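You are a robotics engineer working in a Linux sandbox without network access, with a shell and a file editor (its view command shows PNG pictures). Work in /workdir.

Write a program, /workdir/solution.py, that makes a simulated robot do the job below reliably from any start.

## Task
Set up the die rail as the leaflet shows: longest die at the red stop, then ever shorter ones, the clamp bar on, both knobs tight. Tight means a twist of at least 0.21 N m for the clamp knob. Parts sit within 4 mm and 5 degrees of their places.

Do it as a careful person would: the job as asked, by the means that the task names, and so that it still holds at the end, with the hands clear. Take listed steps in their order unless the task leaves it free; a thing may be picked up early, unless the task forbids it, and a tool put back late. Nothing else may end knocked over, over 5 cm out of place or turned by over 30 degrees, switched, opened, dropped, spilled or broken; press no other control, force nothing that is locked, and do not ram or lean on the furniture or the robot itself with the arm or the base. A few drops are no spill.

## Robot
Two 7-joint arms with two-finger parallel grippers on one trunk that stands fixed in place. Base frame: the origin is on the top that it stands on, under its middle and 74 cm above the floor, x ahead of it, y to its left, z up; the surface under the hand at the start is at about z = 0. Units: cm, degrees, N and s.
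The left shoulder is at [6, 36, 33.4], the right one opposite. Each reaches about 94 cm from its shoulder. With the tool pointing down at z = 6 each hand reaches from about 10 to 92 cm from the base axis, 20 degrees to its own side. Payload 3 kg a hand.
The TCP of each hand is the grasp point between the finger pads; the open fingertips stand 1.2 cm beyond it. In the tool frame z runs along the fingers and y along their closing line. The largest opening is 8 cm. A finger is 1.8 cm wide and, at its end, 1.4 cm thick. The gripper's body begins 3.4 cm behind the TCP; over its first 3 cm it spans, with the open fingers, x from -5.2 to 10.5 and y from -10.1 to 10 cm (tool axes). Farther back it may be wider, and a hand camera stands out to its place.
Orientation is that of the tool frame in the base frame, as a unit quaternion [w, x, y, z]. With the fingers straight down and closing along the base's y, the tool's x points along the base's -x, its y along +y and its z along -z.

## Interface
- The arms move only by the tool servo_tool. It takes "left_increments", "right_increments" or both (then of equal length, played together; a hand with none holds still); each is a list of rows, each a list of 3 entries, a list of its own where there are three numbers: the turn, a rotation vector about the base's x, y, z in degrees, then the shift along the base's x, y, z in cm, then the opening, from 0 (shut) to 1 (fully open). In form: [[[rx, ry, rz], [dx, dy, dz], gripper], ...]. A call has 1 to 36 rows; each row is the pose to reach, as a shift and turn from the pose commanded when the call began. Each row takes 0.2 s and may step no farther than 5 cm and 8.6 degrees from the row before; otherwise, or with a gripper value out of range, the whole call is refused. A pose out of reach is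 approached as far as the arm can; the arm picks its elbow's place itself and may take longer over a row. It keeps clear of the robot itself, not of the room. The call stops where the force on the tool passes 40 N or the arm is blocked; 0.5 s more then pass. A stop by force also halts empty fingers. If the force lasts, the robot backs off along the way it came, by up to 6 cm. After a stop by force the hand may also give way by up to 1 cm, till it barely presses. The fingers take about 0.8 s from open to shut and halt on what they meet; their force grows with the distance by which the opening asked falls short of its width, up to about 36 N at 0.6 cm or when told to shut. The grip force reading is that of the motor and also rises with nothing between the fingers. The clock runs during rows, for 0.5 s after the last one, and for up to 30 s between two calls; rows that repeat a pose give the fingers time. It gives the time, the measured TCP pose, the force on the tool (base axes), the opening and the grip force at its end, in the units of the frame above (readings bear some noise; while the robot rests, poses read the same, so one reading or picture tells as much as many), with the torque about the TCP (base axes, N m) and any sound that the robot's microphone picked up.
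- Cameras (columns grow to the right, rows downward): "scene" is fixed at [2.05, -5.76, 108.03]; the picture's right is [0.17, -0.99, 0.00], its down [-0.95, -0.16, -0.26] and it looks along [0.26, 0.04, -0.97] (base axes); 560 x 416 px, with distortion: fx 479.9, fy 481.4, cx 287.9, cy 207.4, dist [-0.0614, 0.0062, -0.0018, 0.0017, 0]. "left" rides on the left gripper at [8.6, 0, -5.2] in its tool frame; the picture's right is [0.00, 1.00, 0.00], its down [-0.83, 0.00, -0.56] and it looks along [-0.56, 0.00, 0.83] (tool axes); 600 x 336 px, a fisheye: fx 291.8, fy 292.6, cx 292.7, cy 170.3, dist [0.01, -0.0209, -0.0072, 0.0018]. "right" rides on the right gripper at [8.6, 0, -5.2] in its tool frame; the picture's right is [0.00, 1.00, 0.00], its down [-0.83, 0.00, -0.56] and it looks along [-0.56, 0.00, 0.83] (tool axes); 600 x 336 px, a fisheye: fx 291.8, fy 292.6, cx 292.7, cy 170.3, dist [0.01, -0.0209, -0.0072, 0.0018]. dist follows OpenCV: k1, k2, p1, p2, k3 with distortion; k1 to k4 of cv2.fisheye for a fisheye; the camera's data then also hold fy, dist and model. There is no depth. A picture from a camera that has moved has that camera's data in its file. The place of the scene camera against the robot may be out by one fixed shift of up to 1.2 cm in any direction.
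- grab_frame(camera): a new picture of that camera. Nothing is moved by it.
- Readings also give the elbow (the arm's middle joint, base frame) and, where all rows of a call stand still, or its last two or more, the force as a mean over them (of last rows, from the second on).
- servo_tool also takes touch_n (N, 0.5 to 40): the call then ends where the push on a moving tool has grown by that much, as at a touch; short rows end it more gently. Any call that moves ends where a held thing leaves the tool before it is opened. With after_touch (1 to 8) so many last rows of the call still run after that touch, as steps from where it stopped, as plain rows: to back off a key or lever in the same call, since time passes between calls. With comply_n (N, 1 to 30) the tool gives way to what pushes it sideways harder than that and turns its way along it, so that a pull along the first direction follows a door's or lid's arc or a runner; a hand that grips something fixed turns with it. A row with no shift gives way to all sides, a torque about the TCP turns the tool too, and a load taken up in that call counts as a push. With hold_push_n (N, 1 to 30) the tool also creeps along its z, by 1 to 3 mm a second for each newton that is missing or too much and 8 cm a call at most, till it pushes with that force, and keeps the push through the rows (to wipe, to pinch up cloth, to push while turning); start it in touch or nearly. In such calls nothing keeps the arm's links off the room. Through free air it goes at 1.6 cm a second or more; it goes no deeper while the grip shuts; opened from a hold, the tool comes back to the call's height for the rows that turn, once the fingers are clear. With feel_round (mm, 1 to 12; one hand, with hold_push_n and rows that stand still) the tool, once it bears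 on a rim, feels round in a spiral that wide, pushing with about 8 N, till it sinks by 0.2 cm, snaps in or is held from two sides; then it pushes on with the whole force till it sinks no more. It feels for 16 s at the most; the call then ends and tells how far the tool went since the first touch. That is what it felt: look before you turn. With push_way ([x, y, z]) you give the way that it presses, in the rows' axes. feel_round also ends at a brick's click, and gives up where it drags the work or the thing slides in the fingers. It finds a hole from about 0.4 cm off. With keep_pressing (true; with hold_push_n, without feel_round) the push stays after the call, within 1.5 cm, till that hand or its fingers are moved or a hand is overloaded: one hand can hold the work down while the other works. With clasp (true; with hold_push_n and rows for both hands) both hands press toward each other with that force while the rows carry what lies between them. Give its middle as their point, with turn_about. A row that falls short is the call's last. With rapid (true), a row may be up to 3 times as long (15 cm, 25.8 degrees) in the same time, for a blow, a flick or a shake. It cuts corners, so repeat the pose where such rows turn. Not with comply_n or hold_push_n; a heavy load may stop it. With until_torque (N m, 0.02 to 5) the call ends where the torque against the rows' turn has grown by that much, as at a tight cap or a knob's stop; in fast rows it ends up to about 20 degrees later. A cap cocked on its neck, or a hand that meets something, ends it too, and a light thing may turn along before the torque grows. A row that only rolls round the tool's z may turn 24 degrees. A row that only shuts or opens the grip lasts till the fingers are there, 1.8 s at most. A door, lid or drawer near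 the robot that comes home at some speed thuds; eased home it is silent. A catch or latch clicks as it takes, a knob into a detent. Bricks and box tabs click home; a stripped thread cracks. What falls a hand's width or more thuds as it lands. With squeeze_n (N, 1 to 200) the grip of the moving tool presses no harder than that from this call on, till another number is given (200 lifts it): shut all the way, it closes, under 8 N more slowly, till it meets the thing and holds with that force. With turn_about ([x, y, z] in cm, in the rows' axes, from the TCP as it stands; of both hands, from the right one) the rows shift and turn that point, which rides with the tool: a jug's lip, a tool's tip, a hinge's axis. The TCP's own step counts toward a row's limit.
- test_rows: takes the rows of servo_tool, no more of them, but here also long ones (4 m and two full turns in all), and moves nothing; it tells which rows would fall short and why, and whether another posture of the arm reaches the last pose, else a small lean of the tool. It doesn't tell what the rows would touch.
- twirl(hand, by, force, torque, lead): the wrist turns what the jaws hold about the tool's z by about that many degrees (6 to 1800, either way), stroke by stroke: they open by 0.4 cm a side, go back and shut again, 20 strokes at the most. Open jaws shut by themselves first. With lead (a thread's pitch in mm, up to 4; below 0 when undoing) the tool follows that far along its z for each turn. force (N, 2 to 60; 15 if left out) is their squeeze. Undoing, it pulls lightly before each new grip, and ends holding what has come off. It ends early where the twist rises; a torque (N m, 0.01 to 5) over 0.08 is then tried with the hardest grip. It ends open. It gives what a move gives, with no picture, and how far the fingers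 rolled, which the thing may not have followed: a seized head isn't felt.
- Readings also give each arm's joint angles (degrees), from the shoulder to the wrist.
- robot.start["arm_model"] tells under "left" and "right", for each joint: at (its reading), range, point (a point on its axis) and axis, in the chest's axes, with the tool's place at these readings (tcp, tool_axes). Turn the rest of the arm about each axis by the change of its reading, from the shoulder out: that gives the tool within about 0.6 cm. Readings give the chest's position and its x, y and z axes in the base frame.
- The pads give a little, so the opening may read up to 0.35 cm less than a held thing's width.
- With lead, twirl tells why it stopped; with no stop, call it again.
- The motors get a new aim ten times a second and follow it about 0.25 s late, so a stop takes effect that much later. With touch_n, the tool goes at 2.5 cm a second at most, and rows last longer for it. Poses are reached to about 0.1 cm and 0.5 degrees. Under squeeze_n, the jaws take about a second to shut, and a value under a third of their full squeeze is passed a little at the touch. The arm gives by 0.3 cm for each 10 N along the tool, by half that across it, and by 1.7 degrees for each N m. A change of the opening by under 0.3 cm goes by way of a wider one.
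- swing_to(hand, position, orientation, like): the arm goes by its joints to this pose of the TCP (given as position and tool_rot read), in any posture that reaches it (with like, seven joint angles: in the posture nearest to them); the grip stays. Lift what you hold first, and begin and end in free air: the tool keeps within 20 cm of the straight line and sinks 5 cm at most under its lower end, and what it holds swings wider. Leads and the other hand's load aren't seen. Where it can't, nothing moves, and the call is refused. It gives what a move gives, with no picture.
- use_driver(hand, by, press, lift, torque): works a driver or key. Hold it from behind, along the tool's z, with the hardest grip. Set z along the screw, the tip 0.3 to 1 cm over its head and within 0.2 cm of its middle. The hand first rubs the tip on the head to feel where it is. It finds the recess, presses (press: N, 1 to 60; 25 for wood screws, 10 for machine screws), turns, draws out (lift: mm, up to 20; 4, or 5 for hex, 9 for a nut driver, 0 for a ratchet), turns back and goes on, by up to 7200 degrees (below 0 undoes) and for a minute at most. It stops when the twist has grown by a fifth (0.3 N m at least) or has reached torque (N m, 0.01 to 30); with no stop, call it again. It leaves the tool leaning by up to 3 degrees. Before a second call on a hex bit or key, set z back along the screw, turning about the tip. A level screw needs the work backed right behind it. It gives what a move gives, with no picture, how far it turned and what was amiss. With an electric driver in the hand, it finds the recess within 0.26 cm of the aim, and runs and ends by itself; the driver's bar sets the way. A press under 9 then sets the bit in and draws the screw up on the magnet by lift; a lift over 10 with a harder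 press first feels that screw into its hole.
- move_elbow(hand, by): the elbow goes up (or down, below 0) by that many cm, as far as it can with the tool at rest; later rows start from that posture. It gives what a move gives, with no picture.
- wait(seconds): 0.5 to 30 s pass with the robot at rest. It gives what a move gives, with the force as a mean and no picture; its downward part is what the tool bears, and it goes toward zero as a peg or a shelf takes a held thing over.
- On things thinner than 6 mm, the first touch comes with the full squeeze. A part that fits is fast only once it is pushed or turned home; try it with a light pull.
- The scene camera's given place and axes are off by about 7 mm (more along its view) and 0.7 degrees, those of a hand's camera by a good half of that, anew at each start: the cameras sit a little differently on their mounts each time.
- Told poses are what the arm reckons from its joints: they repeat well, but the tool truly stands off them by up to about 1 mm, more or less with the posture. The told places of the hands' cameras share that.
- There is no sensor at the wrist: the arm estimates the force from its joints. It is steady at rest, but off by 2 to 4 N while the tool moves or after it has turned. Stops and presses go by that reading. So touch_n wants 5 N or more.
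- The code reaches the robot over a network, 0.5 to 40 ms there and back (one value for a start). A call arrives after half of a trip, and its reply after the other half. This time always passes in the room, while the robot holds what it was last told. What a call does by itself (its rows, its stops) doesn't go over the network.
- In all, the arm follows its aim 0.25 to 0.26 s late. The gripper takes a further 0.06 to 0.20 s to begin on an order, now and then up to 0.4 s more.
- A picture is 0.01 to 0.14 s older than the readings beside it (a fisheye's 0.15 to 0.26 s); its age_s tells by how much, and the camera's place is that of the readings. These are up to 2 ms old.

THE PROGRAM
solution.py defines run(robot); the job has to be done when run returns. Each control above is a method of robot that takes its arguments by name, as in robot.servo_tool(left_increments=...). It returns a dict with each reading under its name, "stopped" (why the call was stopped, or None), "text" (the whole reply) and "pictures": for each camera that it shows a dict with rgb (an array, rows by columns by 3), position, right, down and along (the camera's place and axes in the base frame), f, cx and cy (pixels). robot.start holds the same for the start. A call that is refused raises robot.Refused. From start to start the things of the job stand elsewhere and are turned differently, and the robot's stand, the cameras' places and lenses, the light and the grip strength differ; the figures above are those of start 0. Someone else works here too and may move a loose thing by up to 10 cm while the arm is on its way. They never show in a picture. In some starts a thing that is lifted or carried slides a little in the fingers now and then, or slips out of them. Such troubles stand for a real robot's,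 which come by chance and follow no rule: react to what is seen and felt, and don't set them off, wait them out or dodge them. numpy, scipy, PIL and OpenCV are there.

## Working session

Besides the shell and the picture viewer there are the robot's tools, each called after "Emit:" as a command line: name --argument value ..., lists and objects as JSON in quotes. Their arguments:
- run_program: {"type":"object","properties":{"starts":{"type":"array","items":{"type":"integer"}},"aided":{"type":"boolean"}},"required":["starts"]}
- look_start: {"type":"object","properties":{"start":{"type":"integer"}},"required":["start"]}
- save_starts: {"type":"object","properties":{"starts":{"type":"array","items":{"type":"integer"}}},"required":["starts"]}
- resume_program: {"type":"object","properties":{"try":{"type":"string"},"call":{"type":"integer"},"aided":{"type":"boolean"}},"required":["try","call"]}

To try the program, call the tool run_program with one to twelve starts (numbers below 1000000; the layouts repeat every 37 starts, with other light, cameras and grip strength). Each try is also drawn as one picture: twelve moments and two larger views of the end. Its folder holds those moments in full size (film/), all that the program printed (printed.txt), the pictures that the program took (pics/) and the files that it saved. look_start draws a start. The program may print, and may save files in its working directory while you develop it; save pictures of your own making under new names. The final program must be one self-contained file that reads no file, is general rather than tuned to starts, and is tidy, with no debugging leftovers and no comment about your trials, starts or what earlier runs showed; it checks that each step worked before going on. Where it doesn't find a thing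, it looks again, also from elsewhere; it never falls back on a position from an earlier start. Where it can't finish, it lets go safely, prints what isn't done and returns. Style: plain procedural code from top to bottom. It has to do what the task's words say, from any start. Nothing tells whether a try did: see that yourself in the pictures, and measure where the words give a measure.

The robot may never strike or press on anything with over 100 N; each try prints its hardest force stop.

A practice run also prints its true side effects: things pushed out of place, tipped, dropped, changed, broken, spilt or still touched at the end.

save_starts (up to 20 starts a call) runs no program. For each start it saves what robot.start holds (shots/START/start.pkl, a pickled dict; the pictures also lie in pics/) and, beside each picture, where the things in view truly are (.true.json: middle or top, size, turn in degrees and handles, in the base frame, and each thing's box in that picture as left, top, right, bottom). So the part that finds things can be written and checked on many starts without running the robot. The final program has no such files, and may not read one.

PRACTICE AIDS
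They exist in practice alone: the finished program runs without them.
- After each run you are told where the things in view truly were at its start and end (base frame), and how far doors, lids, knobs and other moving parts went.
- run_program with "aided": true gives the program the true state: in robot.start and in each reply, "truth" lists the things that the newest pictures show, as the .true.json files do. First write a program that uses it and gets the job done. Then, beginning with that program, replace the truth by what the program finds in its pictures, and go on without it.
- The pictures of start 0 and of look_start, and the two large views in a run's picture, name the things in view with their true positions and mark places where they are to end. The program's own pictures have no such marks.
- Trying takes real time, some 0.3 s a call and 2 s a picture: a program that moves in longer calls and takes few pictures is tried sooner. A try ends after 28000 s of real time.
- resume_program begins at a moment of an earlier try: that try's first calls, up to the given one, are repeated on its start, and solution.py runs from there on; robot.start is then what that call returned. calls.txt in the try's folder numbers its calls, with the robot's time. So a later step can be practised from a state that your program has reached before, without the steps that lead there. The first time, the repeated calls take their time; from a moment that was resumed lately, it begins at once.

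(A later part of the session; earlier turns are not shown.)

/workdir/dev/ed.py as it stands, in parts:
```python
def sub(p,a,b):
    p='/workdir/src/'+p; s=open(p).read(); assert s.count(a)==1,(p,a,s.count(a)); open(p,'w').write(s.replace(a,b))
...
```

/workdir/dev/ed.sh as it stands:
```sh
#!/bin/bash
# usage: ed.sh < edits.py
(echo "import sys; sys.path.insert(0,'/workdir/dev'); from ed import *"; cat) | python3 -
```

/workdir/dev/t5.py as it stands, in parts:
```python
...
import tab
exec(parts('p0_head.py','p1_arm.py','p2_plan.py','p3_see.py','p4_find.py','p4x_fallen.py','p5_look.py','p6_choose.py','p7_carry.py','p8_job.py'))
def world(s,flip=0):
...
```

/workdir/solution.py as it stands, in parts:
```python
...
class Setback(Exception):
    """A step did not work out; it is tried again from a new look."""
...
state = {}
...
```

```bash
cd /workdir && cat src/p6_choose.py src/p7_carry.py
```

```text
# ---------------------------------------------------------------- choosing grips and places

FREE_HEIGHT, LEAST_GAP, STEEPEST = 11.0, 0.55, 76
PAD_MIDDLE, PAD_HALF = 0.3, 0.9


def pad_pose(point, yaw, lean):
    """The tool with the middle of its pads at a point, leaning about its closing line."""
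    return shift(*point) @ turn("z", yaw) @ turn("y", lean) @ DOWN @ shift(z=-PAD_MIDDLE)


def pad_depth(lean):
    """How far the leaning fingertips reach below the middle of their pads."""
    return PAD_HALF * (np.cos(np.radians(lean)) + np.sin(np.radians(abs(lean))))


def grips(thing):
    """Ways to hold a thing, the best first: the tool's pose in its frame, the width there and a cost."""
    ways = []
    if thing["kind"] == "die":
        half = thing["length"] / 2
        far = 0.55 if half < 1.6 else half - 1
        for height, lean, yaw in itertools.product((3.9, 4.5), range(-110, 111, 10), (0, 180)):
            cost = (lean / 30) ** 2 + (height - 3.9)
            for along in (0, far, -far):
                ways.append((pad_pose((along, 0, height), yaw, lean), DIE_BODY, cost + abs(along)))
            for across in (0, 0.5, -0.5):
                ways.append((pad_pose((0, across, height), yaw + 90, lean), 2 * half, cost + abs(across) + half / 2))
        for lean, yaw in itertools.product(range(-165, 181, 15), (0, 180)):  # these only serve to shift it
            ways.append((pad_pose((0, 0, 2.3), yaw + 90, lean), 2 * half, 18))
            for along in (0, far, -far):
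                ways.append((pad_pose((along, 0, 1.6), yaw, lean), DIE_SHOULDERS, 19 + abs(along)))
                ways.append((turn("x", 90) @ pad_pose((along, 2.6, 0), yaw, lean), DIE_HEIGHT, 19 + abs(along)))
    elif thing["kind"] == "bar":
        for along, lean, yaw in itertools.product(np.arange(-9, 9.1, 1.5), range(-30, 31, 10), (90, -90)):
            cost = (lean / 15) ** 2 + (along / 1.5) ** 2
            ways.append((pad_pose((0, along, 0.2 + pad_depth(lean)), yaw, lean), BAR_WIDTH, cost))
    else:
        for lean, yaw in itertools.product(range(-165, 181, 15), range(0, 360, 30)):
            height = 1.75 if abs(lean) < 100 else 1.0
            ways.append((pad_pose((0, 0, height), yaw, lean), KNOB_WIDTH, min(abs(lean) / 5, 6 + abs(lean) / 60)))
    own = obstacles([{**thing, "pose": np.eye(4)}], [])
    ways = [{"pose": pose, "width": width, "cost": cost} for pose, width, cost in ways
            if cloud_gap(carry(pose, HAND_BODY), own) > 0.4]
    return sorted(ways, key=lambda grip: grip["cost"])


def lean_of(pose):
    return np.degrees(np.arccos(np.clip(-pose[2, 2], -1, 1)))


def drawn_up(pose, height):
    """A tool pose lifted square to its closing line, so that open fingers pass what lies between them."""
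    return shift(*height * ((0, 0, 1) - pose[2, 1] * pose[:3, 1])) @ pose


def stance(hand, thing, grip, margins, solid, roll=0):
    """How a hand comes down on a thing where it rests, with room to roll on by so much; None if it can't."""
    pose = thing["pose"] @ grip["pose"]
    if lean_of(pose) > STEEPEST or abs(pose[2, 1]) > 0.65:
        return None
    openings = [min(grip["width"] + margin, 8) for margin in margins]
    gaps = np.minimum([hand_gap(pose, opening, solid) for opening in openings], hand_gap(pose, grip["width"], solid))
    if max(gaps) < LEAST_GAP:
        return None
    choice = int(np.argmax(np.minimum(gaps, 1.2)))
    above = shift(z=max(FREE_HEIGHT - lowest(thing), 4)) @ pose
    if min(hand_gap(drawn_up(pose, 4), openings[choice], solid) + 2, hand_gap(above, openings[choice], solid)) < 2.5:
        return None
    posture, cost = best_posture(hand, [above] + [pose @ turn("z", by) for by in range(0, roll + 1, 40)], solid)
    if cost > 12 + 4 * state["setbacks"]:
        return None
    cost += 4 * max(0, 1.2 - gaps[choice]) + choice + 12 * abs(pose[2, 1])
    cost += state["random"].uniform(0, state["setbacks"])
    return {"hand": hand, "grip": grip, "place": thing["pose"], "opening": openings[choice],
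            "posture": posture, "cost": cost}


def pick_ups(thing, ways, solid, enough=40):
    """Some ways to pick a thing up, the best first."""
    found = []
    for grip in ways:
        found += [pick for hand in HANDS if (pick := stance(hand, thing, grip, (2.6, 1.3), solid))]
        if len(found) >= enough:
            break
    return sorted(found, key=lambda pick: pick["cost"] + pick["grip"]["cost"])


def plan_to_goal(thing, goal, things):
    """The best way to take a thing straight to its goal: a pick and a put, or None."""
    solid = obstacles(things)
    ways = [grip for grip in grips(thing) if grip["width"] == goal["width"] and lean_of(grip["pose"]) <= goal["lean"]]
    best = (np.inf, None)
    for pick in pick_ups(thing, ways, solid):
        cost = pick["cost"] + pick["grip"]["cost"]
        if cost > best[0]:
            break
        for place in goal["places"]:
            put = stance(pick["hand"], {**thing, "pose": place}, pick["grip"], (1.0,), solid, goal["roll"])
            if put and cost + put["cost"] < best[0]:
                best = (cost + put["cost"], (pick, put))
    return best[1]


def free_spots(thing, things):
    """Spots on the table with room round them: in turns near the thing and handy for both arms."""
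    spots = GRID[::6, ::6][on_table(GRID[::6, ::6], 8)]
    room = box_gaps(spots + (0, 0, 0.5), obstacles(things)).min(1)
    spots, room = spots[room > 5], room[room > 5]
    stretch = np.array([((norm(spots[:, :2] - SHOULDER[hand][:2], axis=1) - 46) / 8) ** 2 for hand in HANDS])
    costs = np.array([stretch.min(0) + norm(spots - centre(thing), axis=1) / 15, stretch.max(0) / 4])
    costs += np.clip(11 - room, 0, None) / 2 + state["random"].uniform(0, 0.5 * state["setbacks"], len(spots))
    found = []
    while len(found) < 12 and np.isfinite(costs).any():
        found.append(spots[costs[len(found) % 2].argmin()])
        costs[:, norm(spots - found[-1], axis=1) < 6] = np.inf
    return found


def plan_to_table(thing, things, useful, rest, picks=None):
    """A pick and a put that take a thing to a free spot, where it rests turned so and useful(thing) holds."""
    solid = obstacles(things)
    if picks is None:
        rested = resting(thing, rest, 0, 0)["pose"]
        ways = [grip for grip in grips(thing) if lean_of(rested @ grip["pose"]) < STEEPEST
                and hand_gap(rested @ grip["pose"], grip["width"], obstacles([], [])) > LEAST_GAP]
        picks = pick_ups(thing, ways, solid, 16)[:6]
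    for spot in free_spots(thing, things) if picks else []:
        plans = []
        for yaw in range(0, 360, 30):
            there = resting(thing, turn("z", yaw) @ rest, *spot[:2])
            outer = carry(there["pose"], box_surface(boxes(thing), 1.5))
            if cloud_gap(outer, solid) > 2 and on_table(outer, 3).all():
                plans += [(pick, put) for pick in picks
                          if (put := stance(pick["hand"], there, pick["grip"], (1.6,), solid))]
        plans.sort(key=lambda plan: plan[0]["cost"] + plan[0]["grip"]["cost"] + plan[1]["cost"])
        for pick, put in plans[:3]:
            if useful({**thing, "pose": put["place"]}):
                return pick, put
    return None


def rests_of(thing):
    """The ways in which a thing can rest on the table, the nearest to how it lies first."""
    step = 30 if thing["kind"] == "knob" else 180
    rests = [rest @ turn("z", yaw) for rest in RESTS[thing["kind"]].values()
             for yaw in range(0, 360 if abs(rest[2, 2]) < 0.99 else 1, step)]
    return sorted(rests, key=lambda rest: -rest[2, :3] @ thing["pose"][2, :3])


def plan_towards(thing, goal, things, moves=3):
    """The first of some moves that take a thing to its goal: a pick, a put and whether that is the goal."""
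    plan = plan_to_goal(thing, goal, things) if upright(thing) else None
    if plan:
        return (*plan, True)
    if thing["kind"] == "knob" and not upright(thing):  # it rolls on by itself, so each move just rights it further
        plans = (plan_to_table(thing, things, lambda there: True, rest)
                 for rest in sorted(rests_of(thing), key=lambda rest: -round(rest[2, 2], 2))
                 if rest[2, 2] > thing["pose"][2, 2] - 0.1)
        return next(((*plan, False) for plan in plans if plan), None)
    steps = [(np.eye(4), 1)]
    if not upright(thing):
        steps += [(rest, 2) for rest in rests_of(thing) if rest[2, 2] < 0.9]
    for rest, more in steps:
        if more < moves:
            plan = plan_to_table(thing, things, lambda there: plan_towards(there, goal, things, more), rest)
            if plan:
                return (*plan, False)
    return None


def plan_away(other, point):
    """A move that takes a loose thing well away from a point, or None."""
    plan = plan_to_table(other, all_but(other), lambda there: norm(centre(there) - point) > 18, rests_of(other)[0])
    return plan and (other, *plan, False)


def plan_next_move(thing, goal):
    """What to carry next so that a thing gets to its goal: that thing, or a loose one that is in the way."""
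    loose = [other for kind in RESTS for other in things_of(kind) if other is not thing]
    at_goal = carry(goal["places"][0], box_surface(boxes(thing), 1))
    for other in loose:
        if cloud_gap(at_goal, obstacles([other], [])) < 1 and (move := plan_away(other, at_goal[0])):
            return move
    move = plan_towards(thing, goal, all_but(thing))
    if move:
        return (thing, *move)
    near = sorted(loose, key=lambda other: box_gaps(centre(thing), obstacles([other], [])).min())[:3]
    for blocking in itertools.chain(*[itertools.combinations(near, count) for count in (1, 2, 3)]):
        if plan_towards(thing, goal, all_but(thing, *blocking)):
            for other in blocking:
                if move := plan_away(other, centre(thing)):
                    return move
    return None


def trouble_with(thing, goal, things, moves):
    """The cost of the first of so many moves that take a thing to its goal."""
    move = plan_towards(thing, goal, things, moves)
    return move[0]["cost"] + move[0]["grip"]["cost"] if move else np.inf


def plan_slide(thing, goal, moves, limit):
    """How fingertips can slide a thing to where its trouble is below a limit: a pick and an offset, or None."""
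    solid = obstacles(all_but(thing))
    outer = carry(thing["pose"], box_surface(boxes(thing), 1))
    touches = [pad_pose((*centre(thing)[:2], outer[:, 2].max() + pad_depth(lean)), yaw, lean)
               for lean in (0, 30, -30) for yaw in range(0, 360, 45)]
    best = (limit, None)
    for offset in lattice((-8, -5, -3, 0, 3, 5, 8), (0, -5, 5), [0]):
        gaps = [cloud_gap(outer + share * offset, solid) for share in np.linspace(0, 1, 8)]
        if not offset.any() or min(gaps) < min(gaps[0] - 0.2, 1.5) or not on_table(outer + offset, 3).all():
            continue
        options = []
        for touch in touches:
            poses = [shift(z=FREE_HEIGHT - lowest(thing)) @ touch, touch, shift(*offset) @ touch]
            if min(hand_gap(pose, 0, solid) for pose in poses) > LEAST_GAP:
                for hand in HANDS:
                    posture, cost = best_posture(hand, poses, solid)
                    options.append({"hand": hand, "posture": posture, "opening": 0, "cost": cost + lean_of(touch) / 10,
                                    "grip": {"pose": inv(thing["pose"]) @ touch}})
        pick = min(options, key=lambda pick: pick["cost"], default={"cost": np.inf})
        cost = pick["cost"] + norm(offset) / 4
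        if cost < min(best[0], 20):
            cost += trouble_with({**thing, "pose": shift(*offset) @ thing["pose"]}, goal, all_but(thing), moves)
            best = min(best, (cost, (pick, offset)), key=lambda option: option[0])
    return best[1]


# ---------------------------------------------------------------- picking up and putting down

def rise(hands, height):
    glide({hand: shift(z=height) @ pose_of(hand) for hand in hands})


def rise_clear(hands):
    """Lift hands straight up until they, and what they hold, may swing freely."""
    targets = {}
    for hand in hands:
        pose, held = pose_of(hand), state["held"][hand]
        low = carry(pose, np.concatenate([HAND_BODY, finger_points(opening_of(hand))]))[:, 2].min()
        if held:
            low = min(low, lowest({**held, "pose": pose @ held["in_hand"]}))
        if low < FREE_HEIGHT - 0.5:
            targets[hand] = shift(z=FREE_HEIGHT - low) @ pose
    if targets:
        glide(targets)


def grips_width(hand, width):
    return -0.4 < opening_of(hand) - width < 0.25


def still_held(hand):
    thing = state["held"][hand]
    if not grips_width(hand, thing["width"]):
        raise Setback(f"the {name(thing)} has slipped")


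def close_on(thing, hands, width):
    openings = {hand: state["grip"][hand] for hand in hands}
    set_grip(dict.fromkeys(hands, 0))
    if not all(grips_width(hand, width) for hand in hands):
        set_grip(openings)
        raise Setback(f"the fingers missed the {name(thing)}")
    state["held"].update(dict.fromkeys(hands, thing))
    thing.update(width=width, pick=None)


def let_go(hands, opening):
    set_grip(dict.fromkeys(hands, opening))
    state["held"].update(dict.fromkeys(hands))


def in_fingers(hand, target, grip):
    """The pose of a thing in a hand that was aimed at a target; the fingers centre it between them."""
    x, _, z = (inv(pose_of(hand)) @ target)[:3, 3]
    return shift(x, 0, z) @ inv(grip)


def reach_for(thing, pick):
    """Bring open fingers round a thing, after a close look at it; returns the pose that was aimed at."""
    hand = pick["hand"]
    park(OTHER[hand])
    set_grip({hand: pick["opening"]})
    swing(hand, pick["posture"])
    view = take_view(hand)
    if thing["kind"] != "knob" or upright(thing):
        locate(thing, view)
    if thing["kind"] == "die":
        check_length(thing, view)
    target = thing["pose"] @ pick["grip"]["pose"]
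    if hand_gap(target, pick["opening"], obstacles(all_but(thing))) < LEAST_GAP - 0.3:
        raise Setback(f"there is no room round the {name(thing)}")
    glide({hand: drawn_up(target, min(6.5, pose_of(hand)[2, 3] - target[2, 3]))})
    feel({hand: target}, 0.5, 9)
    if norm((pose_of(hand) - target)[:3, 3]) > 0.35:
        shun(hand, pick["posture"])
        raise Setback(f"the hand met something above the {name(thing)}")
    return target


def pick_up(thing, pick):
    hand, grip = pick["hand"], pick["grip"]
    target = reach_for(thing, pick)
    close_on(thing, [hand], grip["width"])
    thing.update(in_hand=in_fingers(hand, target, grip["pose"]), pick=pick)
    glide({hand: shift(z=1.5) @ pose_of(hand)}, 0.5)
    still_held(hand)
    rise_clear([hand])
    still_held(hand)


def look_at_held(hand, place):
    """See how the held thing sits in the fingers and that it can still go to its place; returns the picture."""
    thing = state["held"][hand]
    view = take_view(hand)
    still_held(hand)
    if not check_hold(hand, view):
        raise Setback(f"the {name(thing)} has turned in the fingers")
    if hand_gap(place @ inv(thing["in_hand"]), thing["width"] + 0.6, obstacles(all_but(thing))) < 0.15:
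        raise Setback(f"the {name(thing)} has slid too far in the fingers")
    return view


def lower(hand, place, step, beyond, force=7):
    """Lower the held thing to a place until it touches; returns how far above that place it is then."""
    held = state["held"][hand]
    feel({hand: shift(z=-beyond) @ place @ inv(held["in_hand"])}, step, force)
    still_held(hand)
    return (pose_of(hand) @ held["in_hand"])[2, 3] - place[2, 3]


def leave(hand, opening):
    let_go([hand], opening)
    glide({hand: shift(z=3) @ pose_of(hand)}, 0.8)
    rise_clear([hand])


def put_down(thing, put, leeway=0.6):
    """Set the held thing down; it may touch down so much too high."""
    hand, place = put["hand"], put["place"]
    swing(hand, put["posture"])
    view = take_view(hand)
    still_held(hand)
    nominal = thing["in_hand"]
    check_hold(hand, view)
    if hand_gap(place @ inv(thing["in_hand"]), put["opening"], obstacles(all_but(thing))) < 0.1:
        thing["in_hand"] = nominal
    glide({hand: shift(z=min(6, FREE_HEIGHT - lowest({**thing, "pose": place}))) @ place @ inv(thing["in_hand"])})
    lower(hand, shift(z=1) @ place, 0.5, 0, 10)
    if lower(hand, place, 0.15, 0.5) > leeway:
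        raise Setback(f"the {name(thing)} met something on its way down")
    thing["pose"] = place
    thing.pop("slot", None)
    leave(hand, put["opening"])


def slide_clear(thing, goal, moves, limit=np.inf):
    """Press on a thing with shut fingers and slide it to where it is easier to take; returns whether it did."""
    plan = plan_slide(thing, goal, moves, limit)
    if plan:
        pick, offset = plan
        hand = pick["hand"]
        note("slide", name(thing), hand, offset.round(1), round(pick["cost"], 1))
        target = reach_for(thing, pick)
        rows = rows_to(hand, target, 1) * 4 + rows_to(hand, shift(*offset) @ target, int(norm(offset) * 3.3))
        order("servo_tool", **{hand + "_increments": rows}, hold_push_n=7, push_way=[0, 0, -1])
        thing["pose"] = shift(*(pose_of(hand) - target)[:2, 3]) @ thing["pose"]
        rise_clear([hand])
    return bool(plan)


def fetch(thing, goal):
    """Pick a thing up so that it can go to its goal, moving it or others first if need be; returns the put."""
    for _ in range(8):
        move = plan_next_move(thing, goal)
        if not move:
            thing["lost"] = slide_clear(thing, goal, 3)
            raise Setback(f"the fingers had no room to take the {name(thing)}")
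        moved, pick, put, last = move
        note("plan", moved, pick, put, last)
        pick_up(moved, pick)
        if last:
            return put
        put_down(moved, put)
        if moved["kind"] == "knob" and moved["pose"][2, 2] < 0.99:
            raise Setback("the knob may have rolled")
    raise Setback(f"the {name(thing)} can't be brought to the rail")


def make_safe():
    """Put down what is still held, at a free spot if that can be done, and lift the hands clear."""
    order("wait", seconds=1)
    holding = [hand for hand in HANDS if state["held"][hand] and opening_of(hand) > 0.4]
    state["held"].update({hand: None for hand in HANDS if hand not in holding})
    if holding:
        thing = state["held"][holding[0]]
        pick, thing["pick"], thing["width"] = thing["pick"], None, opening_of(holding[0])
        plan = pick and plan_to_table(thing, all_but(thing), lambda there: True, rests_of(thing)[0], [pick])
        if plan:
            rise_clear(holding)
            put_down(thing, plan[1], 2.5)
        else:
            feel({hand: shift(z=1.2 - pose_of(hand)[2, 3]) @ pose_of(hand) for hand in holding}, 0.5, 8)
            let_go(holding, min(thing["width"] + 1, 8))
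    rise_clear(HANDS)
```

```bash
cd /workdir && cat src/p8_job.py dev/dbg.py dev/res.py
```

```text
# ---------------------------------------------------------------- the job

MOST_SETBACKS = 16
FIRST_TURN, THREAD_LEAD, RUN_DOWN_TORQUE, FINAL_TORQUE = 240, 1.25, 0.3, 0.45


def die_goal(length):
    """A die's place in the slot, behind all longer ones."""
    along = STOP_Y - sum(other for other in DIE_LENGTHS if other > length) - length / 2
    return {"width": DIE_BODY, "lean": 31, "roll": 0,
            "places": [state["rail"]["pose"] @ shift(0, along, SEAT_Z) @ turn("z", yaw) for yaw in (90, -90)]}


def fit_die(die):
    """Lower a die into the slot a little short of its place, and push it home."""
    put = fetch(die, die_goal(die["length"]))
    hand, seat = put["hand"], inv(state["rail"]["pose"]) @ put["place"]
    last = die["length"] == DIE_LENGTHS[-1]

    def tool(back, up):
        return rail @ shift(0, -back, up) @ seat @ inv(die["in_hand"])

    swing(hand, put["posture"])
    for _ in range(3):
        rail = rail_seen(look_at_held(hand, put["place"]))
        glide({hand: tool(0.6, 6)})
        if not feel({hand: tool(0.6, 3)}, 0.5, 9):
            rail, back = rail_seen(look_at_held(hand, put["place"]), rail), 0.4
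            if last:  # its gap is so narrow that it has to find its neighbour by touch first
                feel({hand: tool(-0.25, 3)}, 0.06, 6)
                back = (inv(rail) @ (tool(0, 3) - pose_of(hand)))[1, 3] + 0.15
            glide({hand: tool(back, 3 if last else 1.8)}, 0.5, touch_n=12)
            above = lower(hand, rail @ shift(0, -back) @ seat, 0.2, 0.4)
            if above < 0.4:
                break
        still_held(hand)
        rise_clear([hand])
    else:
        raise Setback(f"the {name(die)} does not go into the slot")
    glide({hand: tool(back, above + 0.08)})
    feel({hand: tool(-0.4, above + 0.08)}, 0.08, 6)
    still_held(hand)
    die.update(pose=put["place"], slot=True)
    leave(hand, put["opening"])
    if not sits(die, take_view(hand)):
        raise Setback(f"the {name(die)} is not at its place")
    die["fitted"] = True


def check_row():
    """Make sure that all dies still stand in their places."""
    row = sorted(things_of("die", True), key=lambda die: -die["length"])
    views = []
    for along in (5, -7):
        point = carry(state["rail"]["pose"], (0, along, 5))
        views += views_from(HANDS, [viewpoint(point, 21, yaw, -34) for yaw in (0, 20, -20)])
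    for index, die in enumerate(row):
        if not any(sits(die, view) for view in nearest_views(views, centre(die), 2)):
            for later in row[index:]:
                later["fitted"] = False
            raise Setback(f"the {name(die)} has left its place")


def bar_goal():
    """The bar's resting place on top of the dies, where both hands can get at its ends."""
    return {"width": BAR_WIDTH, "lean": 31, "roll": 0,
            "places": [state["rail"]["pose"] @ shift(z=SEAT_Z + DIE_HEIGHT) @ turn("z", yaw) for yaw in (0, 180)]}


def end_hold(hand, bar, other_joints):
    """How a hand best holds its end of the bar, both where that lies and on the studs: pose and posture."""
    side = 1 if hand == "left" else -1
    solid, seat = obstacles(all_but(bar)), state["rail"]["pose"] @ shift(STUD_X, 0, RIB_TOP)
    best = (np.inf, None, None)
    for yaw, lean in itertools.product((-90 * side, 90 * side), range(-45, 46, 15)):
        hold = pad_pose((0, 16.3 * side, pad_depth(lean) - 0.006 * abs(lean)), yaw, lean)
        poses = [shift(z=13 - lowest(bar)) @ bar["pose"] @ hold, bar["pose"] @ hold, seat @ hold]
        posture, cost = best_posture(hand, poses, solid, other_joints)
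        cost += abs(lean) / 6 + 3 * (yaw * side > 0) + 100 * max(0, 0.6 - hand_gap(poses[1], 4.4, solid))
        if cost < best[0] and hand_gap(poses[2], 4, solid) > LEAST_GAP:
            best = (cost, hold, posture)
    if best[1] is None:
        raise Setback(f"the {hand} hand can't reach its end of the bar")
    return best[1:]


def take_bar_ends(bar):
    """Grip both ends of the bar; returns its pose in each hand."""
    if bar["pose"][1, 1] < 0:
        bar["pose"] = bar["pose"] @ turn("z", 180)
    set_grip(dict.fromkeys(HANDS, 6 if lowest(bar) > STUD_TOP else 4.4))
    park("right")
    holds = {}
    for hand in HANDS:
        holds[hand], posture = end_hold(hand, bar, joints_of(OTHER[hand]))
        swing(hand, posture)
    targets = {}
    for hand in HANDS:
        locate(bar, take_view(hand))
        targets[hand] = bar["pose"] @ holds[hand]
    glide({hand: shift(z=2.5) @ targets[hand] for hand in HANDS})
    feel(targets, 0.4, 10)
    if any(pose_of(hand)[2, 3] > targets[hand][2, 3] + 0.3 for hand in HANDS):
        raise Setback("a hand met something at the end of the bar")
    close_on(bar, HANDS, BAR_WIDTH)
    return {hand: in_fingers(hand, targets[hand], holds[hand]) for hand in HANDS}


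def fit_bar(bar):
    """Lay the bar on the dies, then take it over the studs by its ends, where the fingers have room."""
    rail = state["rail"]["pose"]
    x, y, z = carry(inv(rail), centre(bar))
    if not (-4 < x < 1 and abs(y) < 1.5 and z > RAIL_TOP):
        if (trouble := trouble_with(bar, bar_goal(), all_but(bar), 1)) > 8:  # no room to grip it near its middle
            slide_clear(bar, bar_goal(), 1, trouble - 6)
        put_down(bar, fetch(bar, bar_goal()))
    in_hand = take_bar_ends(bar)
    misses = {hand: np.zeros(3) for hand in HANDS}

    def tools(across, height):
        place = rail @ shift(STUD_X + across, 0, height)
        return {hand: shift(*misses[hand]) @ place @ inv(in_hand[hand]) for hand in HANDS}

    def check_hands():
        for hand in HANDS:
            still_held(hand)

    rise(HANDS, 7.6 - min(lowest(bar), 7))
    check_hands()
    glide(tools(-0.4, 7.6), 0.7)
    for _ in range(3):
        check_hands()
        feel(tools(-0.4, 6.3), 0.5, 10)
        glide(tools(0, 6.3), 0.2)
        for hand, side in zip(HANDS, (1, -1)):
            view = take_view(hand)
            check_hands()
            bar["in_hand"] = in_hand[hand]
            check_hold(hand, view, False)
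            hole = carry(view["tool"] @ bar["in_hand"], (0, side * STUD_Y, 0))
            stud = carry(rail_seen(view), (STUD_X, side * STUD_Y, 6.3))
            misses[hand] += stud - hole + view["tool"][:3, 3] - tools(0, 6.3)[hand][:3, 3]
            note("miss", hand, (stud - hole).round(2), misses[hand].round(2))
        misses["left"][1] = misses["right"][1] = (misses["left"][1] + misses["right"][1]) / 2
        glide(tools(0, 6.0), 0.2)
        feel(tools(0, RIB_TOP - 0.3), 0.15, 10)
        check_hands()
        if all(pose_of(hand)[2, 3] < target[2, 3] + 0.4 for hand, target in tools(0, RIB_TOP).items()):
            break
        glide(tools(0, 6.3), 0.4)
    else:
        raise Setback("the bar does not go over the studs")
    let_go(HANDS, 4)
    bar["pose"] = rail @ shift(STUD_X, 0, RIB_TOP)
    rise_clear(HANDS)
    if not all(sits(bar, take_view(hand)) for hand in HANDS):
        raise Setback("the bar is not at its place")
    bar["fitted"] = True


def knob_goal(side):
    seat = state["rail"]["pose"] @ shift(STUD_X, side * STUD_Y, STUD_TOP)
    return {"width": KNOB_WIDTH, "lean": 1, "roll": FIRST_TURN,
            "places": [seat @ turn("z", yaw) for yaw in range(0, 360, 30)]}


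def roll(hand, angle):
    """Turn the held knob clockwise about its axis while pressing it down lightly."""
    axis = (pose_of(hand) @ state["held"][hand]["in_hand"] - pose_of(hand))[:3, 3]
    rows = [[[0, 0, -float(step)], [0, 0, 0], 0] for step in np.linspace(0, angle, abs(angle) // 8 + 1)[1:]]
    order("servo_tool", **{hand + "_increments": rows}, turn_about=axis.tolist(), hold_push_n=6)


def start_knob(knob, side):
    """Turn a knob onto its stud without letting go, and try with a light pull that the thread holds."""
    put = fetch(knob, knob_goal(side))
    hand, seat = put["hand"], inv(state["rail"]["pose"]) @ put["place"]
    for _ in range(3):
        swing(hand, put["posture"])
        rail = rail_seen(look_at_held(hand, put["place"]))
        feel({hand: rail @ shift(z=1.5) @ seat @ inv(knob["in_hand"])}, 0.7, 10)
        rail = rail_seen(look_at_held(hand, put["place"]), rail)
        glide({hand: rail @ shift(z=0.5) @ seat @ inv(knob["in_hand"])}, 0.4)
        above = lower(hand, rail @ seat, 0.1, 0.6, 6)
        note("above", round(above, 2))
        if abs(above) < 0.4:
            roll(hand, FIRST_TURN)
            low = pose_of(hand)
            glide({hand: shift(z=0.9) @ low}, 0.1, touch_n=16)
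            still_held(hand)
            note("pull", round(pose_of(hand)[2, 3] - low[2, 3], 2))
            if pose_of(hand)[2, 3] < low[2, 3] + 0.2:
                break
        rise_clear([hand])
    else:
        raise Setback("the knob does not take on its stud")
    knob.update(pose=shift(z=-0.15) @ put["place"], fitted=True, side=side, tight=False)
    leave(hand, KNOB_WIDTH + 1.1)


def tighten(knob):
    """Run a knob down with a light grip, finish it with a firm one, and try that it is tight."""
    ways = [grip for grip in grips(knob) if lean_of(grip["pose"]) < 1]
    solid = obstacles(all_but(knob))
    picks = [pick for grip in ways for hand in HANDS if (pick := stance(hand, knob, grip, (1.2,), solid, 120))]
    if not picks:
        raise Setback("no hand can reach the knob")
    pick = min(picks, key=lambda pick: pick["cost"] + norm(joints_of(pick["hand"]) - pick["posture"]) / 100)
    hand = pick["hand"]
    reach_for(knob, pick)
    for _ in range(4):
        stopped = order("twirl", hand=hand, by=1000, force=15, torque=RUN_DOWN_TORQUE, lead=THREAD_LEAD)
        if stopped:
            break
    knob["pose"] = shift(z=RIB_TOP + BAR_THICKNESS - STUD_TOP) @ knob_goal(knob["side"])["places"][0]
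    for torque in (FINAL_TORQUE, RUN_DOWN_TORQUE):  # a weak grip may slide before the higher one is reached
        stopped = order("twirl", hand=hand, by=120, force=40, torque=torque, lead=THREAD_LEAD) or ""
    leave(hand, KNOB_WIDTH + 1.1)
    if "nothing" in stopped:
        knob["fitted"] = False
        raise Setback("the knob has come off")
    if not sits(knob, take_view(hand), 0.5) or "rose to the torque" not in stopped:
        raise Setback("the knob is not tight yet")
    knob["tight"] = True


def work():
    """Do the steps of the leaflet that are still open, in their order."""
    while things_of("die"):
        fit_die(max(things_of("die"), key=lambda die: die["length"]))
    for bar in things_of("bar"):
        if lowest(bar) < RAIL_TOP:
            check_row()
        fit_bar(bar)
    for side in (1, -1):
        if side not in [knob["side"] for knob in things_of("knob", True)]:
            start_knob(max(things_of("knob"), key=lambda knob: side * centre(knob)[1]), side)
    for knob in things_of("knob", True)[::-1]:
        if not knob["tight"]:
            tighten(knob)


def open_steps():
    fitted = [die["length"] for die in things_of("die", True)]
    steps = [f"the {length * 10:.0f} mm die" for length in DIE_LENGTHS if length not in fitted]
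    steps += [] if things_of("bar", True) else ["the clamp bar"]
    return steps + ["a tight knob"] * (2 - sum(knob["tight"] for knob in things_of("knob", True)))


def run(robot):
    state.update(robot=robot, now=robot.start, rail=None, things=[], held=dict.fromkeys(HANDS),
                 grip=dict.fromkeys(HANDS, 8), mount={hand: np.zeros(6) for hand in HANDS},
                 shunned={hand: [] for hand in HANDS}, setbacks=0, random=np.random.default_rng(0))
    state["vain searches"] = 0
    glide({hand: shift(z=max(0, 36 - pose_of(hand)[2, 3])) @ pose_of(hand) for hand in HANDS})
    finish()


def finish():
    while open_steps() and state["setbacks"] < MOST_SETBACKS and state["vain searches"] < 2:
        try:
            make_safe()
            take_stock()
            work()
        except Setback as setback:
            print(f"Trying again: {setback}.")
            state["setbacks"] += 1
    for _ in range(3):
        try:
            make_safe()
            for hand in HANDS:
                park(hand)
            break
        except Setback as setback:
            print(f"While clearing the hands: {setback}.")
    print("Not done: " + ", ".join(open_steps()) + "." if open_steps() else "The die rail is set up.")


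# ---- development aids
import pickle, time, json, builtins
LOG = open('log.txt', 'w')
def log(*a): builtins.print(*a, file=LOG, flush=True)
_order = order
def order(control, **a):
    t = time.time()
    try:
        r = _order(control, **a)
    except Setback as e:
        log('   !!', e, {k: np.round(v, 1).tolist() for k, v in a.items() if k in ('position', 'like')}); raise
    if state.get('verbose', True) and control not in ('grab_frame', 'test_rows'):
        hs = [h for h in HANDS if h + '_increments' in a or a.get('hand') == h]
        n = state['now']
        log('   .', control, round(n['time_s'], 1), {k: v for k, v in a.items() if 'incre' not in k and k not in ('position', 'orientation', 'like', 'hand', 'turn_about')} or '',
              *[f"{h[0]} {n[h+'_position']} F{n[h+'_force']} M{n[h+'_moment']} w{n[h+'_gripper_width']} J{np.round(n[h+'_joint angles']).astype(int).tolist()}" for h in hs], (r or '')[:60].replace('the force on the tool changed','TOUCH') if control != 'twirl' else r,
              *[l[:150] for l in n['text'].split('\n') if not l.startswith(('stopped', 'strokes', 'left', 'right', 'chest', 'time_s', 'truth', 'pictures'))])
    return r
def snap(hand, tag=''):
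    order('grab_frame', camera=hand)
    state['n'] = state.get('n', 0) + 1
    p = dict(state['now']['pictures'][hand]); p['rgb'] = cv2.imencode('.png', p['rgb'])[1]
    pickle.dump(dict(pic=p, hand=hand, now={k: v for k, v in state['now'].items() if k != 'pictures'}), open(f"s{state['n']:03d}{tag}.pkl", 'wb'))
_take_view = take_view
def take_view(hand):
    before = pose_of(hand); _order('wait', seconds=0.5); d = inv(before) @ pose_of(hand)
    snap(hand)
    v = read_picture(hand, state['now']['pictures'][hand]); v['n'] = state['n']
    return v
def bare():
    return {k: v for k, v in state.items() if k not in ('robot', 'now')}
def note(tag, *a):
    if tag in ('locate', 'hold', 'rail', 'seated', 'there'):
        thing, found, share, views = a
        d = found['pose'] @ inv(thing['pose']); c = centre(found)
        dc = c - centre(thing); rv = rotation_vector(d)
        if tag == 'hold': dc = dc @ views[0]['tool'][:3, :3]; rv = rv @ views[0]['tool'][:3, :3]
        T = [t for t in state['now'].get('truth') or [] if t['name'].endswith(thing['kind'])]
        tt = min(T, key=lambda t: norm(c - t['centre'])) if T else None
        log(tag, f"s{views[0]['n'] if views else 0}", name(thing), 'moved', dc.round(2), rv.round(1), 'merit', np.round(share, 2), 'at', c.round(2), round(heading(found['pose'][:, 0]), 1),
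            *(['| err', (c - tt['centre']).round(2), tt['yaw'], tt['tilt']] if tt else []))
        if views and tag not in ('rail', 'there'): pickle.dump(dict(tag=tag, thing=thing, found=found, state=bare(), views=[v['n'] for v in views]), open(f"f{views[0]['n']:03d}{tag}.pkl", 'wb'))
    elif tag == 'plan':
        th, pick, put, last = a; g = pick['grip']
        log('PLAN', name(th), pick['hand'], 'w', g['width'], 'open', pick['opening'], 'at', g['pose'][:3, 3].round(1), 'lean', round(lean_of(pick['place'] @ g['pose'])), round(lean_of(put['place'] @ g['pose'])), 'costs', round(pick['cost'], 1), round(put['cost'], 1), 'goal' if last else put['place'][:2, 3].round())
    elif tag == 'stock':
        pickle.dump(dict(state=bare()), open(f"f{state['n']:03d}stock.pkl", 'wb'))
        log('STOCK', {h: m.round(2).tolist() for h, m in state['mount'].items()})
        for t in state['things'] + a[0]: log('  ', name(t), round(t['pose'][2, 2], 2), t.get('slot', ''), centre(t).round(2), round(heading(t['pose'][:, 0]), 1), t.get('fitted', ''))
    else: log(tag.upper(), *a)
def print(*a):
    log('>>>', state['now']['time_s'], *a); builtins.print(round(state['now']['time_s']), *a)
    pickle.dump(dict(state=bare()), open(f"f{state.get('n', 0):03d}setback{state['setbacks']}.pkl", 'wb'))
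    log('    truth', *[f"{t['name'].replace(' millimetre die', '').replace('clamp ', '')}{t['centre']}y{t['yaw']:.0f}t{t['tilt']}" for t in state['now'].get('truth') or []])
_run = run
def run(robot):
    import traceback
    t = time.time()
    try: _run(robot)
    except Exception: log(traceback.format_exc()); builtins.print(traceback.format_exc()[-600:])
    log('real', round(time.time() - t), 'cpu', round(time.process_time()), 'robot', state['now']['time_s'])
# usage: res.py state.pkl body.py  -> builds solution.py that resumes with that state
import sys,pickle,base64,zlib,subprocess
f=pickle.load(open(sys.argv[1],'rb')); st=f['state'] if 'state' in f else f
blob=base64.b64encode(zlib.compress(pickle.dumps(st))).decode()
open('/tmp/extra.py','w').write(f'''
import base64,zlib
def _run(robot):
    state.update(pickle.loads(zlib.decompress(base64.b64decode("{blob}"))))
    state.update(robot=robot, now=robot.start, n=100)
    body()
'''+open(sys.argv[2]).read())
subprocess.run(['/workdir/build.sh','/tmp/extra.py'])
```

```bash
cd /workdir && grep -n -B4 -A3 'held thing left' runs/025_start39/log.txt | cut -c1-260 | head -70
```

```text
234-   . servo_tool 391.3  l [45.08, 42.12, 15.13] F[-1.2, 0.2, -1.5] M[0.03, -0.11, -0.19] w0.0 J[-10, -4, 3, 154, -15, 36, -49] 
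235->>> 391.3 Trying again: the 20 mm die has slipped.
236-    truth seventy[34.0, 9.1, 4.4]y-90t0 fifty[34.0, 3.1, 4.4]y90t0 forty[34.0, -1.4, 4.4]y-90t0 thirty[34.0, -4.9, 4.4]y90t0 twenty five[34.0, -7.7, 4.4]y-90t0 twenty[47.3, 38.9, 1.0]y126t90 fifteen[24.7, -35.0, 2.6]y44t0 bar[23.2, -4.7, 0.5]y-91t0 knob[46
237-   . wait 392.8 {'seconds': 1} 
238:   . swing_to 393.5  l [45.08, 42.12, 15.1] F[-0.8, 0.4, 0.6] M[-0.05, 0.05, -0.04] w0.0 J[-10, -4, 3, 154, -15, 36, -49] stopped (left hand): the held thing left the tool; the comma
239-   . swing_to 395.1  l [45.13, 32.34, 21.64] F[0.1, 1.1, -0.1] M[-0.12, 0.2, -0.18] w0.0 J[15, -3, -10, 138, -1, 69, -16] 
240-   . swing_to 396.6  l [39.83, 19.81, 32.33] F[-2.0, 0.6, 0.0] M[0.08, 0.16, -0.17] w0.0 J[47, -3, -28, 123, 12, 102, 17] 
241-   . swing_to 399.6  l [30.9, 30.1, 33.76] F[-1.0, 0.7, 0.2] M[-0.04, 0.26, 0.0] w0.0 J[7, -38, 2, 150, 5, 91, 8] 
--
318-   . servo_tool 534.6  l [51.69, 38.61, 15.21] F[-0.2, -0.4, 0.4] M[0.15, 0.14, -0.3] w0.9 J[-31, 4, 28, 146, -4, 31, -30]  heard: thud
319->>> 534.6 Trying again: the 20 mm die has slipped.
320-    truth seventy[34.0, 9.1, 4.4]y-90t0 fifty[34.0, 3.1, 4.4]y90t0 forty[34.0, -1.4, 4.4]y-90t0 thirty[34.0, -4.9, 4.4]y90t0 twenty five[34.0, -7.7, 4.4]y-90t0 twenty[51.8, 38.6, 3.1]y151t6 fifteen[24.7, -35.0, 2.6]y44t0 bar[23.2, -4.7, 0.5]y-91t0 knob[46.
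321-   . wait 536.1 {'seconds': 1} 
322:   . swing_to 536.8  l [51.69, 38.55, 15.17] F[-1.3, -1.1, -1.3] M[0.13, 0.03, -0.08] w0.0 J[-31, 4, 28, 146, -4, 31, -30] stopped (left hand): the held thing left the tool; the comma
323-   . swing_to 538.4  l [51.33, 25.69, 21.42] F[1.0, -0.7, 0.4] M[0.05, 0.18, -0.04] w0.0 J[-13, 7, 24, 127, 5, 67, -3] 
324-   . swing_to 540.0  l [44.35, 12.44, 32.3] F[-0.8, -0.6, 0.5] M[-0.07, 0.31, -0.07] w0.0 J[9, 9, 15, 108, 15, 103, 23] 
325-   . swing_to 543.1  l [30.42, 32.67, 33.77] F[-1.0, -0.8, 1.7] M[0.12, -0.04, -0.03] w0.0 J[4, -40, 1, 152, 3, 92, 5] 
--
383-   . servo_tool 645.0  l [48.15, 40.87, 12.79] F[-0.3, 0.4, -1.6] M[-0.08, -0.21, -0.16] w0.0 J[19, 3, -31, 156, 120, 37, 26] 
384->>> 645.0 Trying again: the 20 mm die has slipped.
385-    truth seventy[34.0, 9.1, 4.4]y-90t0 fifty[34.0, 3.1, 4.4]y90t0 forty[34.0, -1.4, 4.4]y-90t0 thirty[34.0, -4.9, 4.4]y90t0 twenty five[34.0, -7.7, 4.4]y-90t0 twenty[45.1, 41.3, 1.3]y-41t102 fifteen[24.7, -35.0, 2.6]y44t0 bar[23.2, -4.7, 0.5]y-91t0 knob[4
386-   . wait 646.5 {'seconds': 1} 
387:   . swing_to 647.1  l [48.15, 40.87, 12.76] F[0.2, 1.1, -1.5] M[-0.09, -0.1, -0.14] w0.0 J[18, 3, -31, 156, 120, 37, 26] stopped (left hand): the held thing left the tool; the comma
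388-   . swing_to 649.1  l [52.73, 18.86, 24.86] F[0.2, 0.0, -1.6] M[0.02, -0.66, -0.21] w0.0 J[12, 5, -10, 134, 65, 71, 21] 
389-   . swing_to 651.1  l [45.19, 19.31, 32.29] F[1.7, 1.4, -2.8] M[0.2, -0.82, -0.07] w0.0 J[0, 7, 17, 111, 11, 104, 17] 
390-   . swing_to 654.2  l [31.41, 37.44, 33.78] F[3.4, 0.3, -4.0] M[0.32, -0.51, 0.0] w0.0 J[0, -38, -2, 150, -2, 91, -1] 
```

```bash
cd /workdir/dev && ./ed.sh <<'E'
sub('p1_arm.py' if False else 'p2_plan.py', '''    if stopped:
        raise Setback(f"the {hand} arm was stopped on its way: {stopped}")
    return True
''', '''    if stopped and (state["held"][hand] or "left the tool" not in stopped):  # a slip may be reported late
        raise Setback(f"the {hand} arm was stopped on its way: {stopped}")
    return not stopped
''')
E
cd /workdir && grep -n "left the tool" src/*.py; cat dev/ed.py; ./build.sh && wc solution.py
```

```text
src/p2_plan.py:245:    if stopped and (state["held"][hand] or "left the tool" not in stopped):  # a slip may be reported late
def sub(p,a,b):
    p='/workdir/src/'+p; s=open(p).read(); assert s.count(a)==1,(p,a,s.count(a)); open(p,'w').write(s.replace(a,b))
def cut(p,a,b,new):
    p='/workdir/src/'+p; s=open(p).read(); i=s.index(a); j=s.index(b,i) if b else len(s); open(p,'w').write(s[:i]+new+s[j:])
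  2195  13359 105943 solution.py
```

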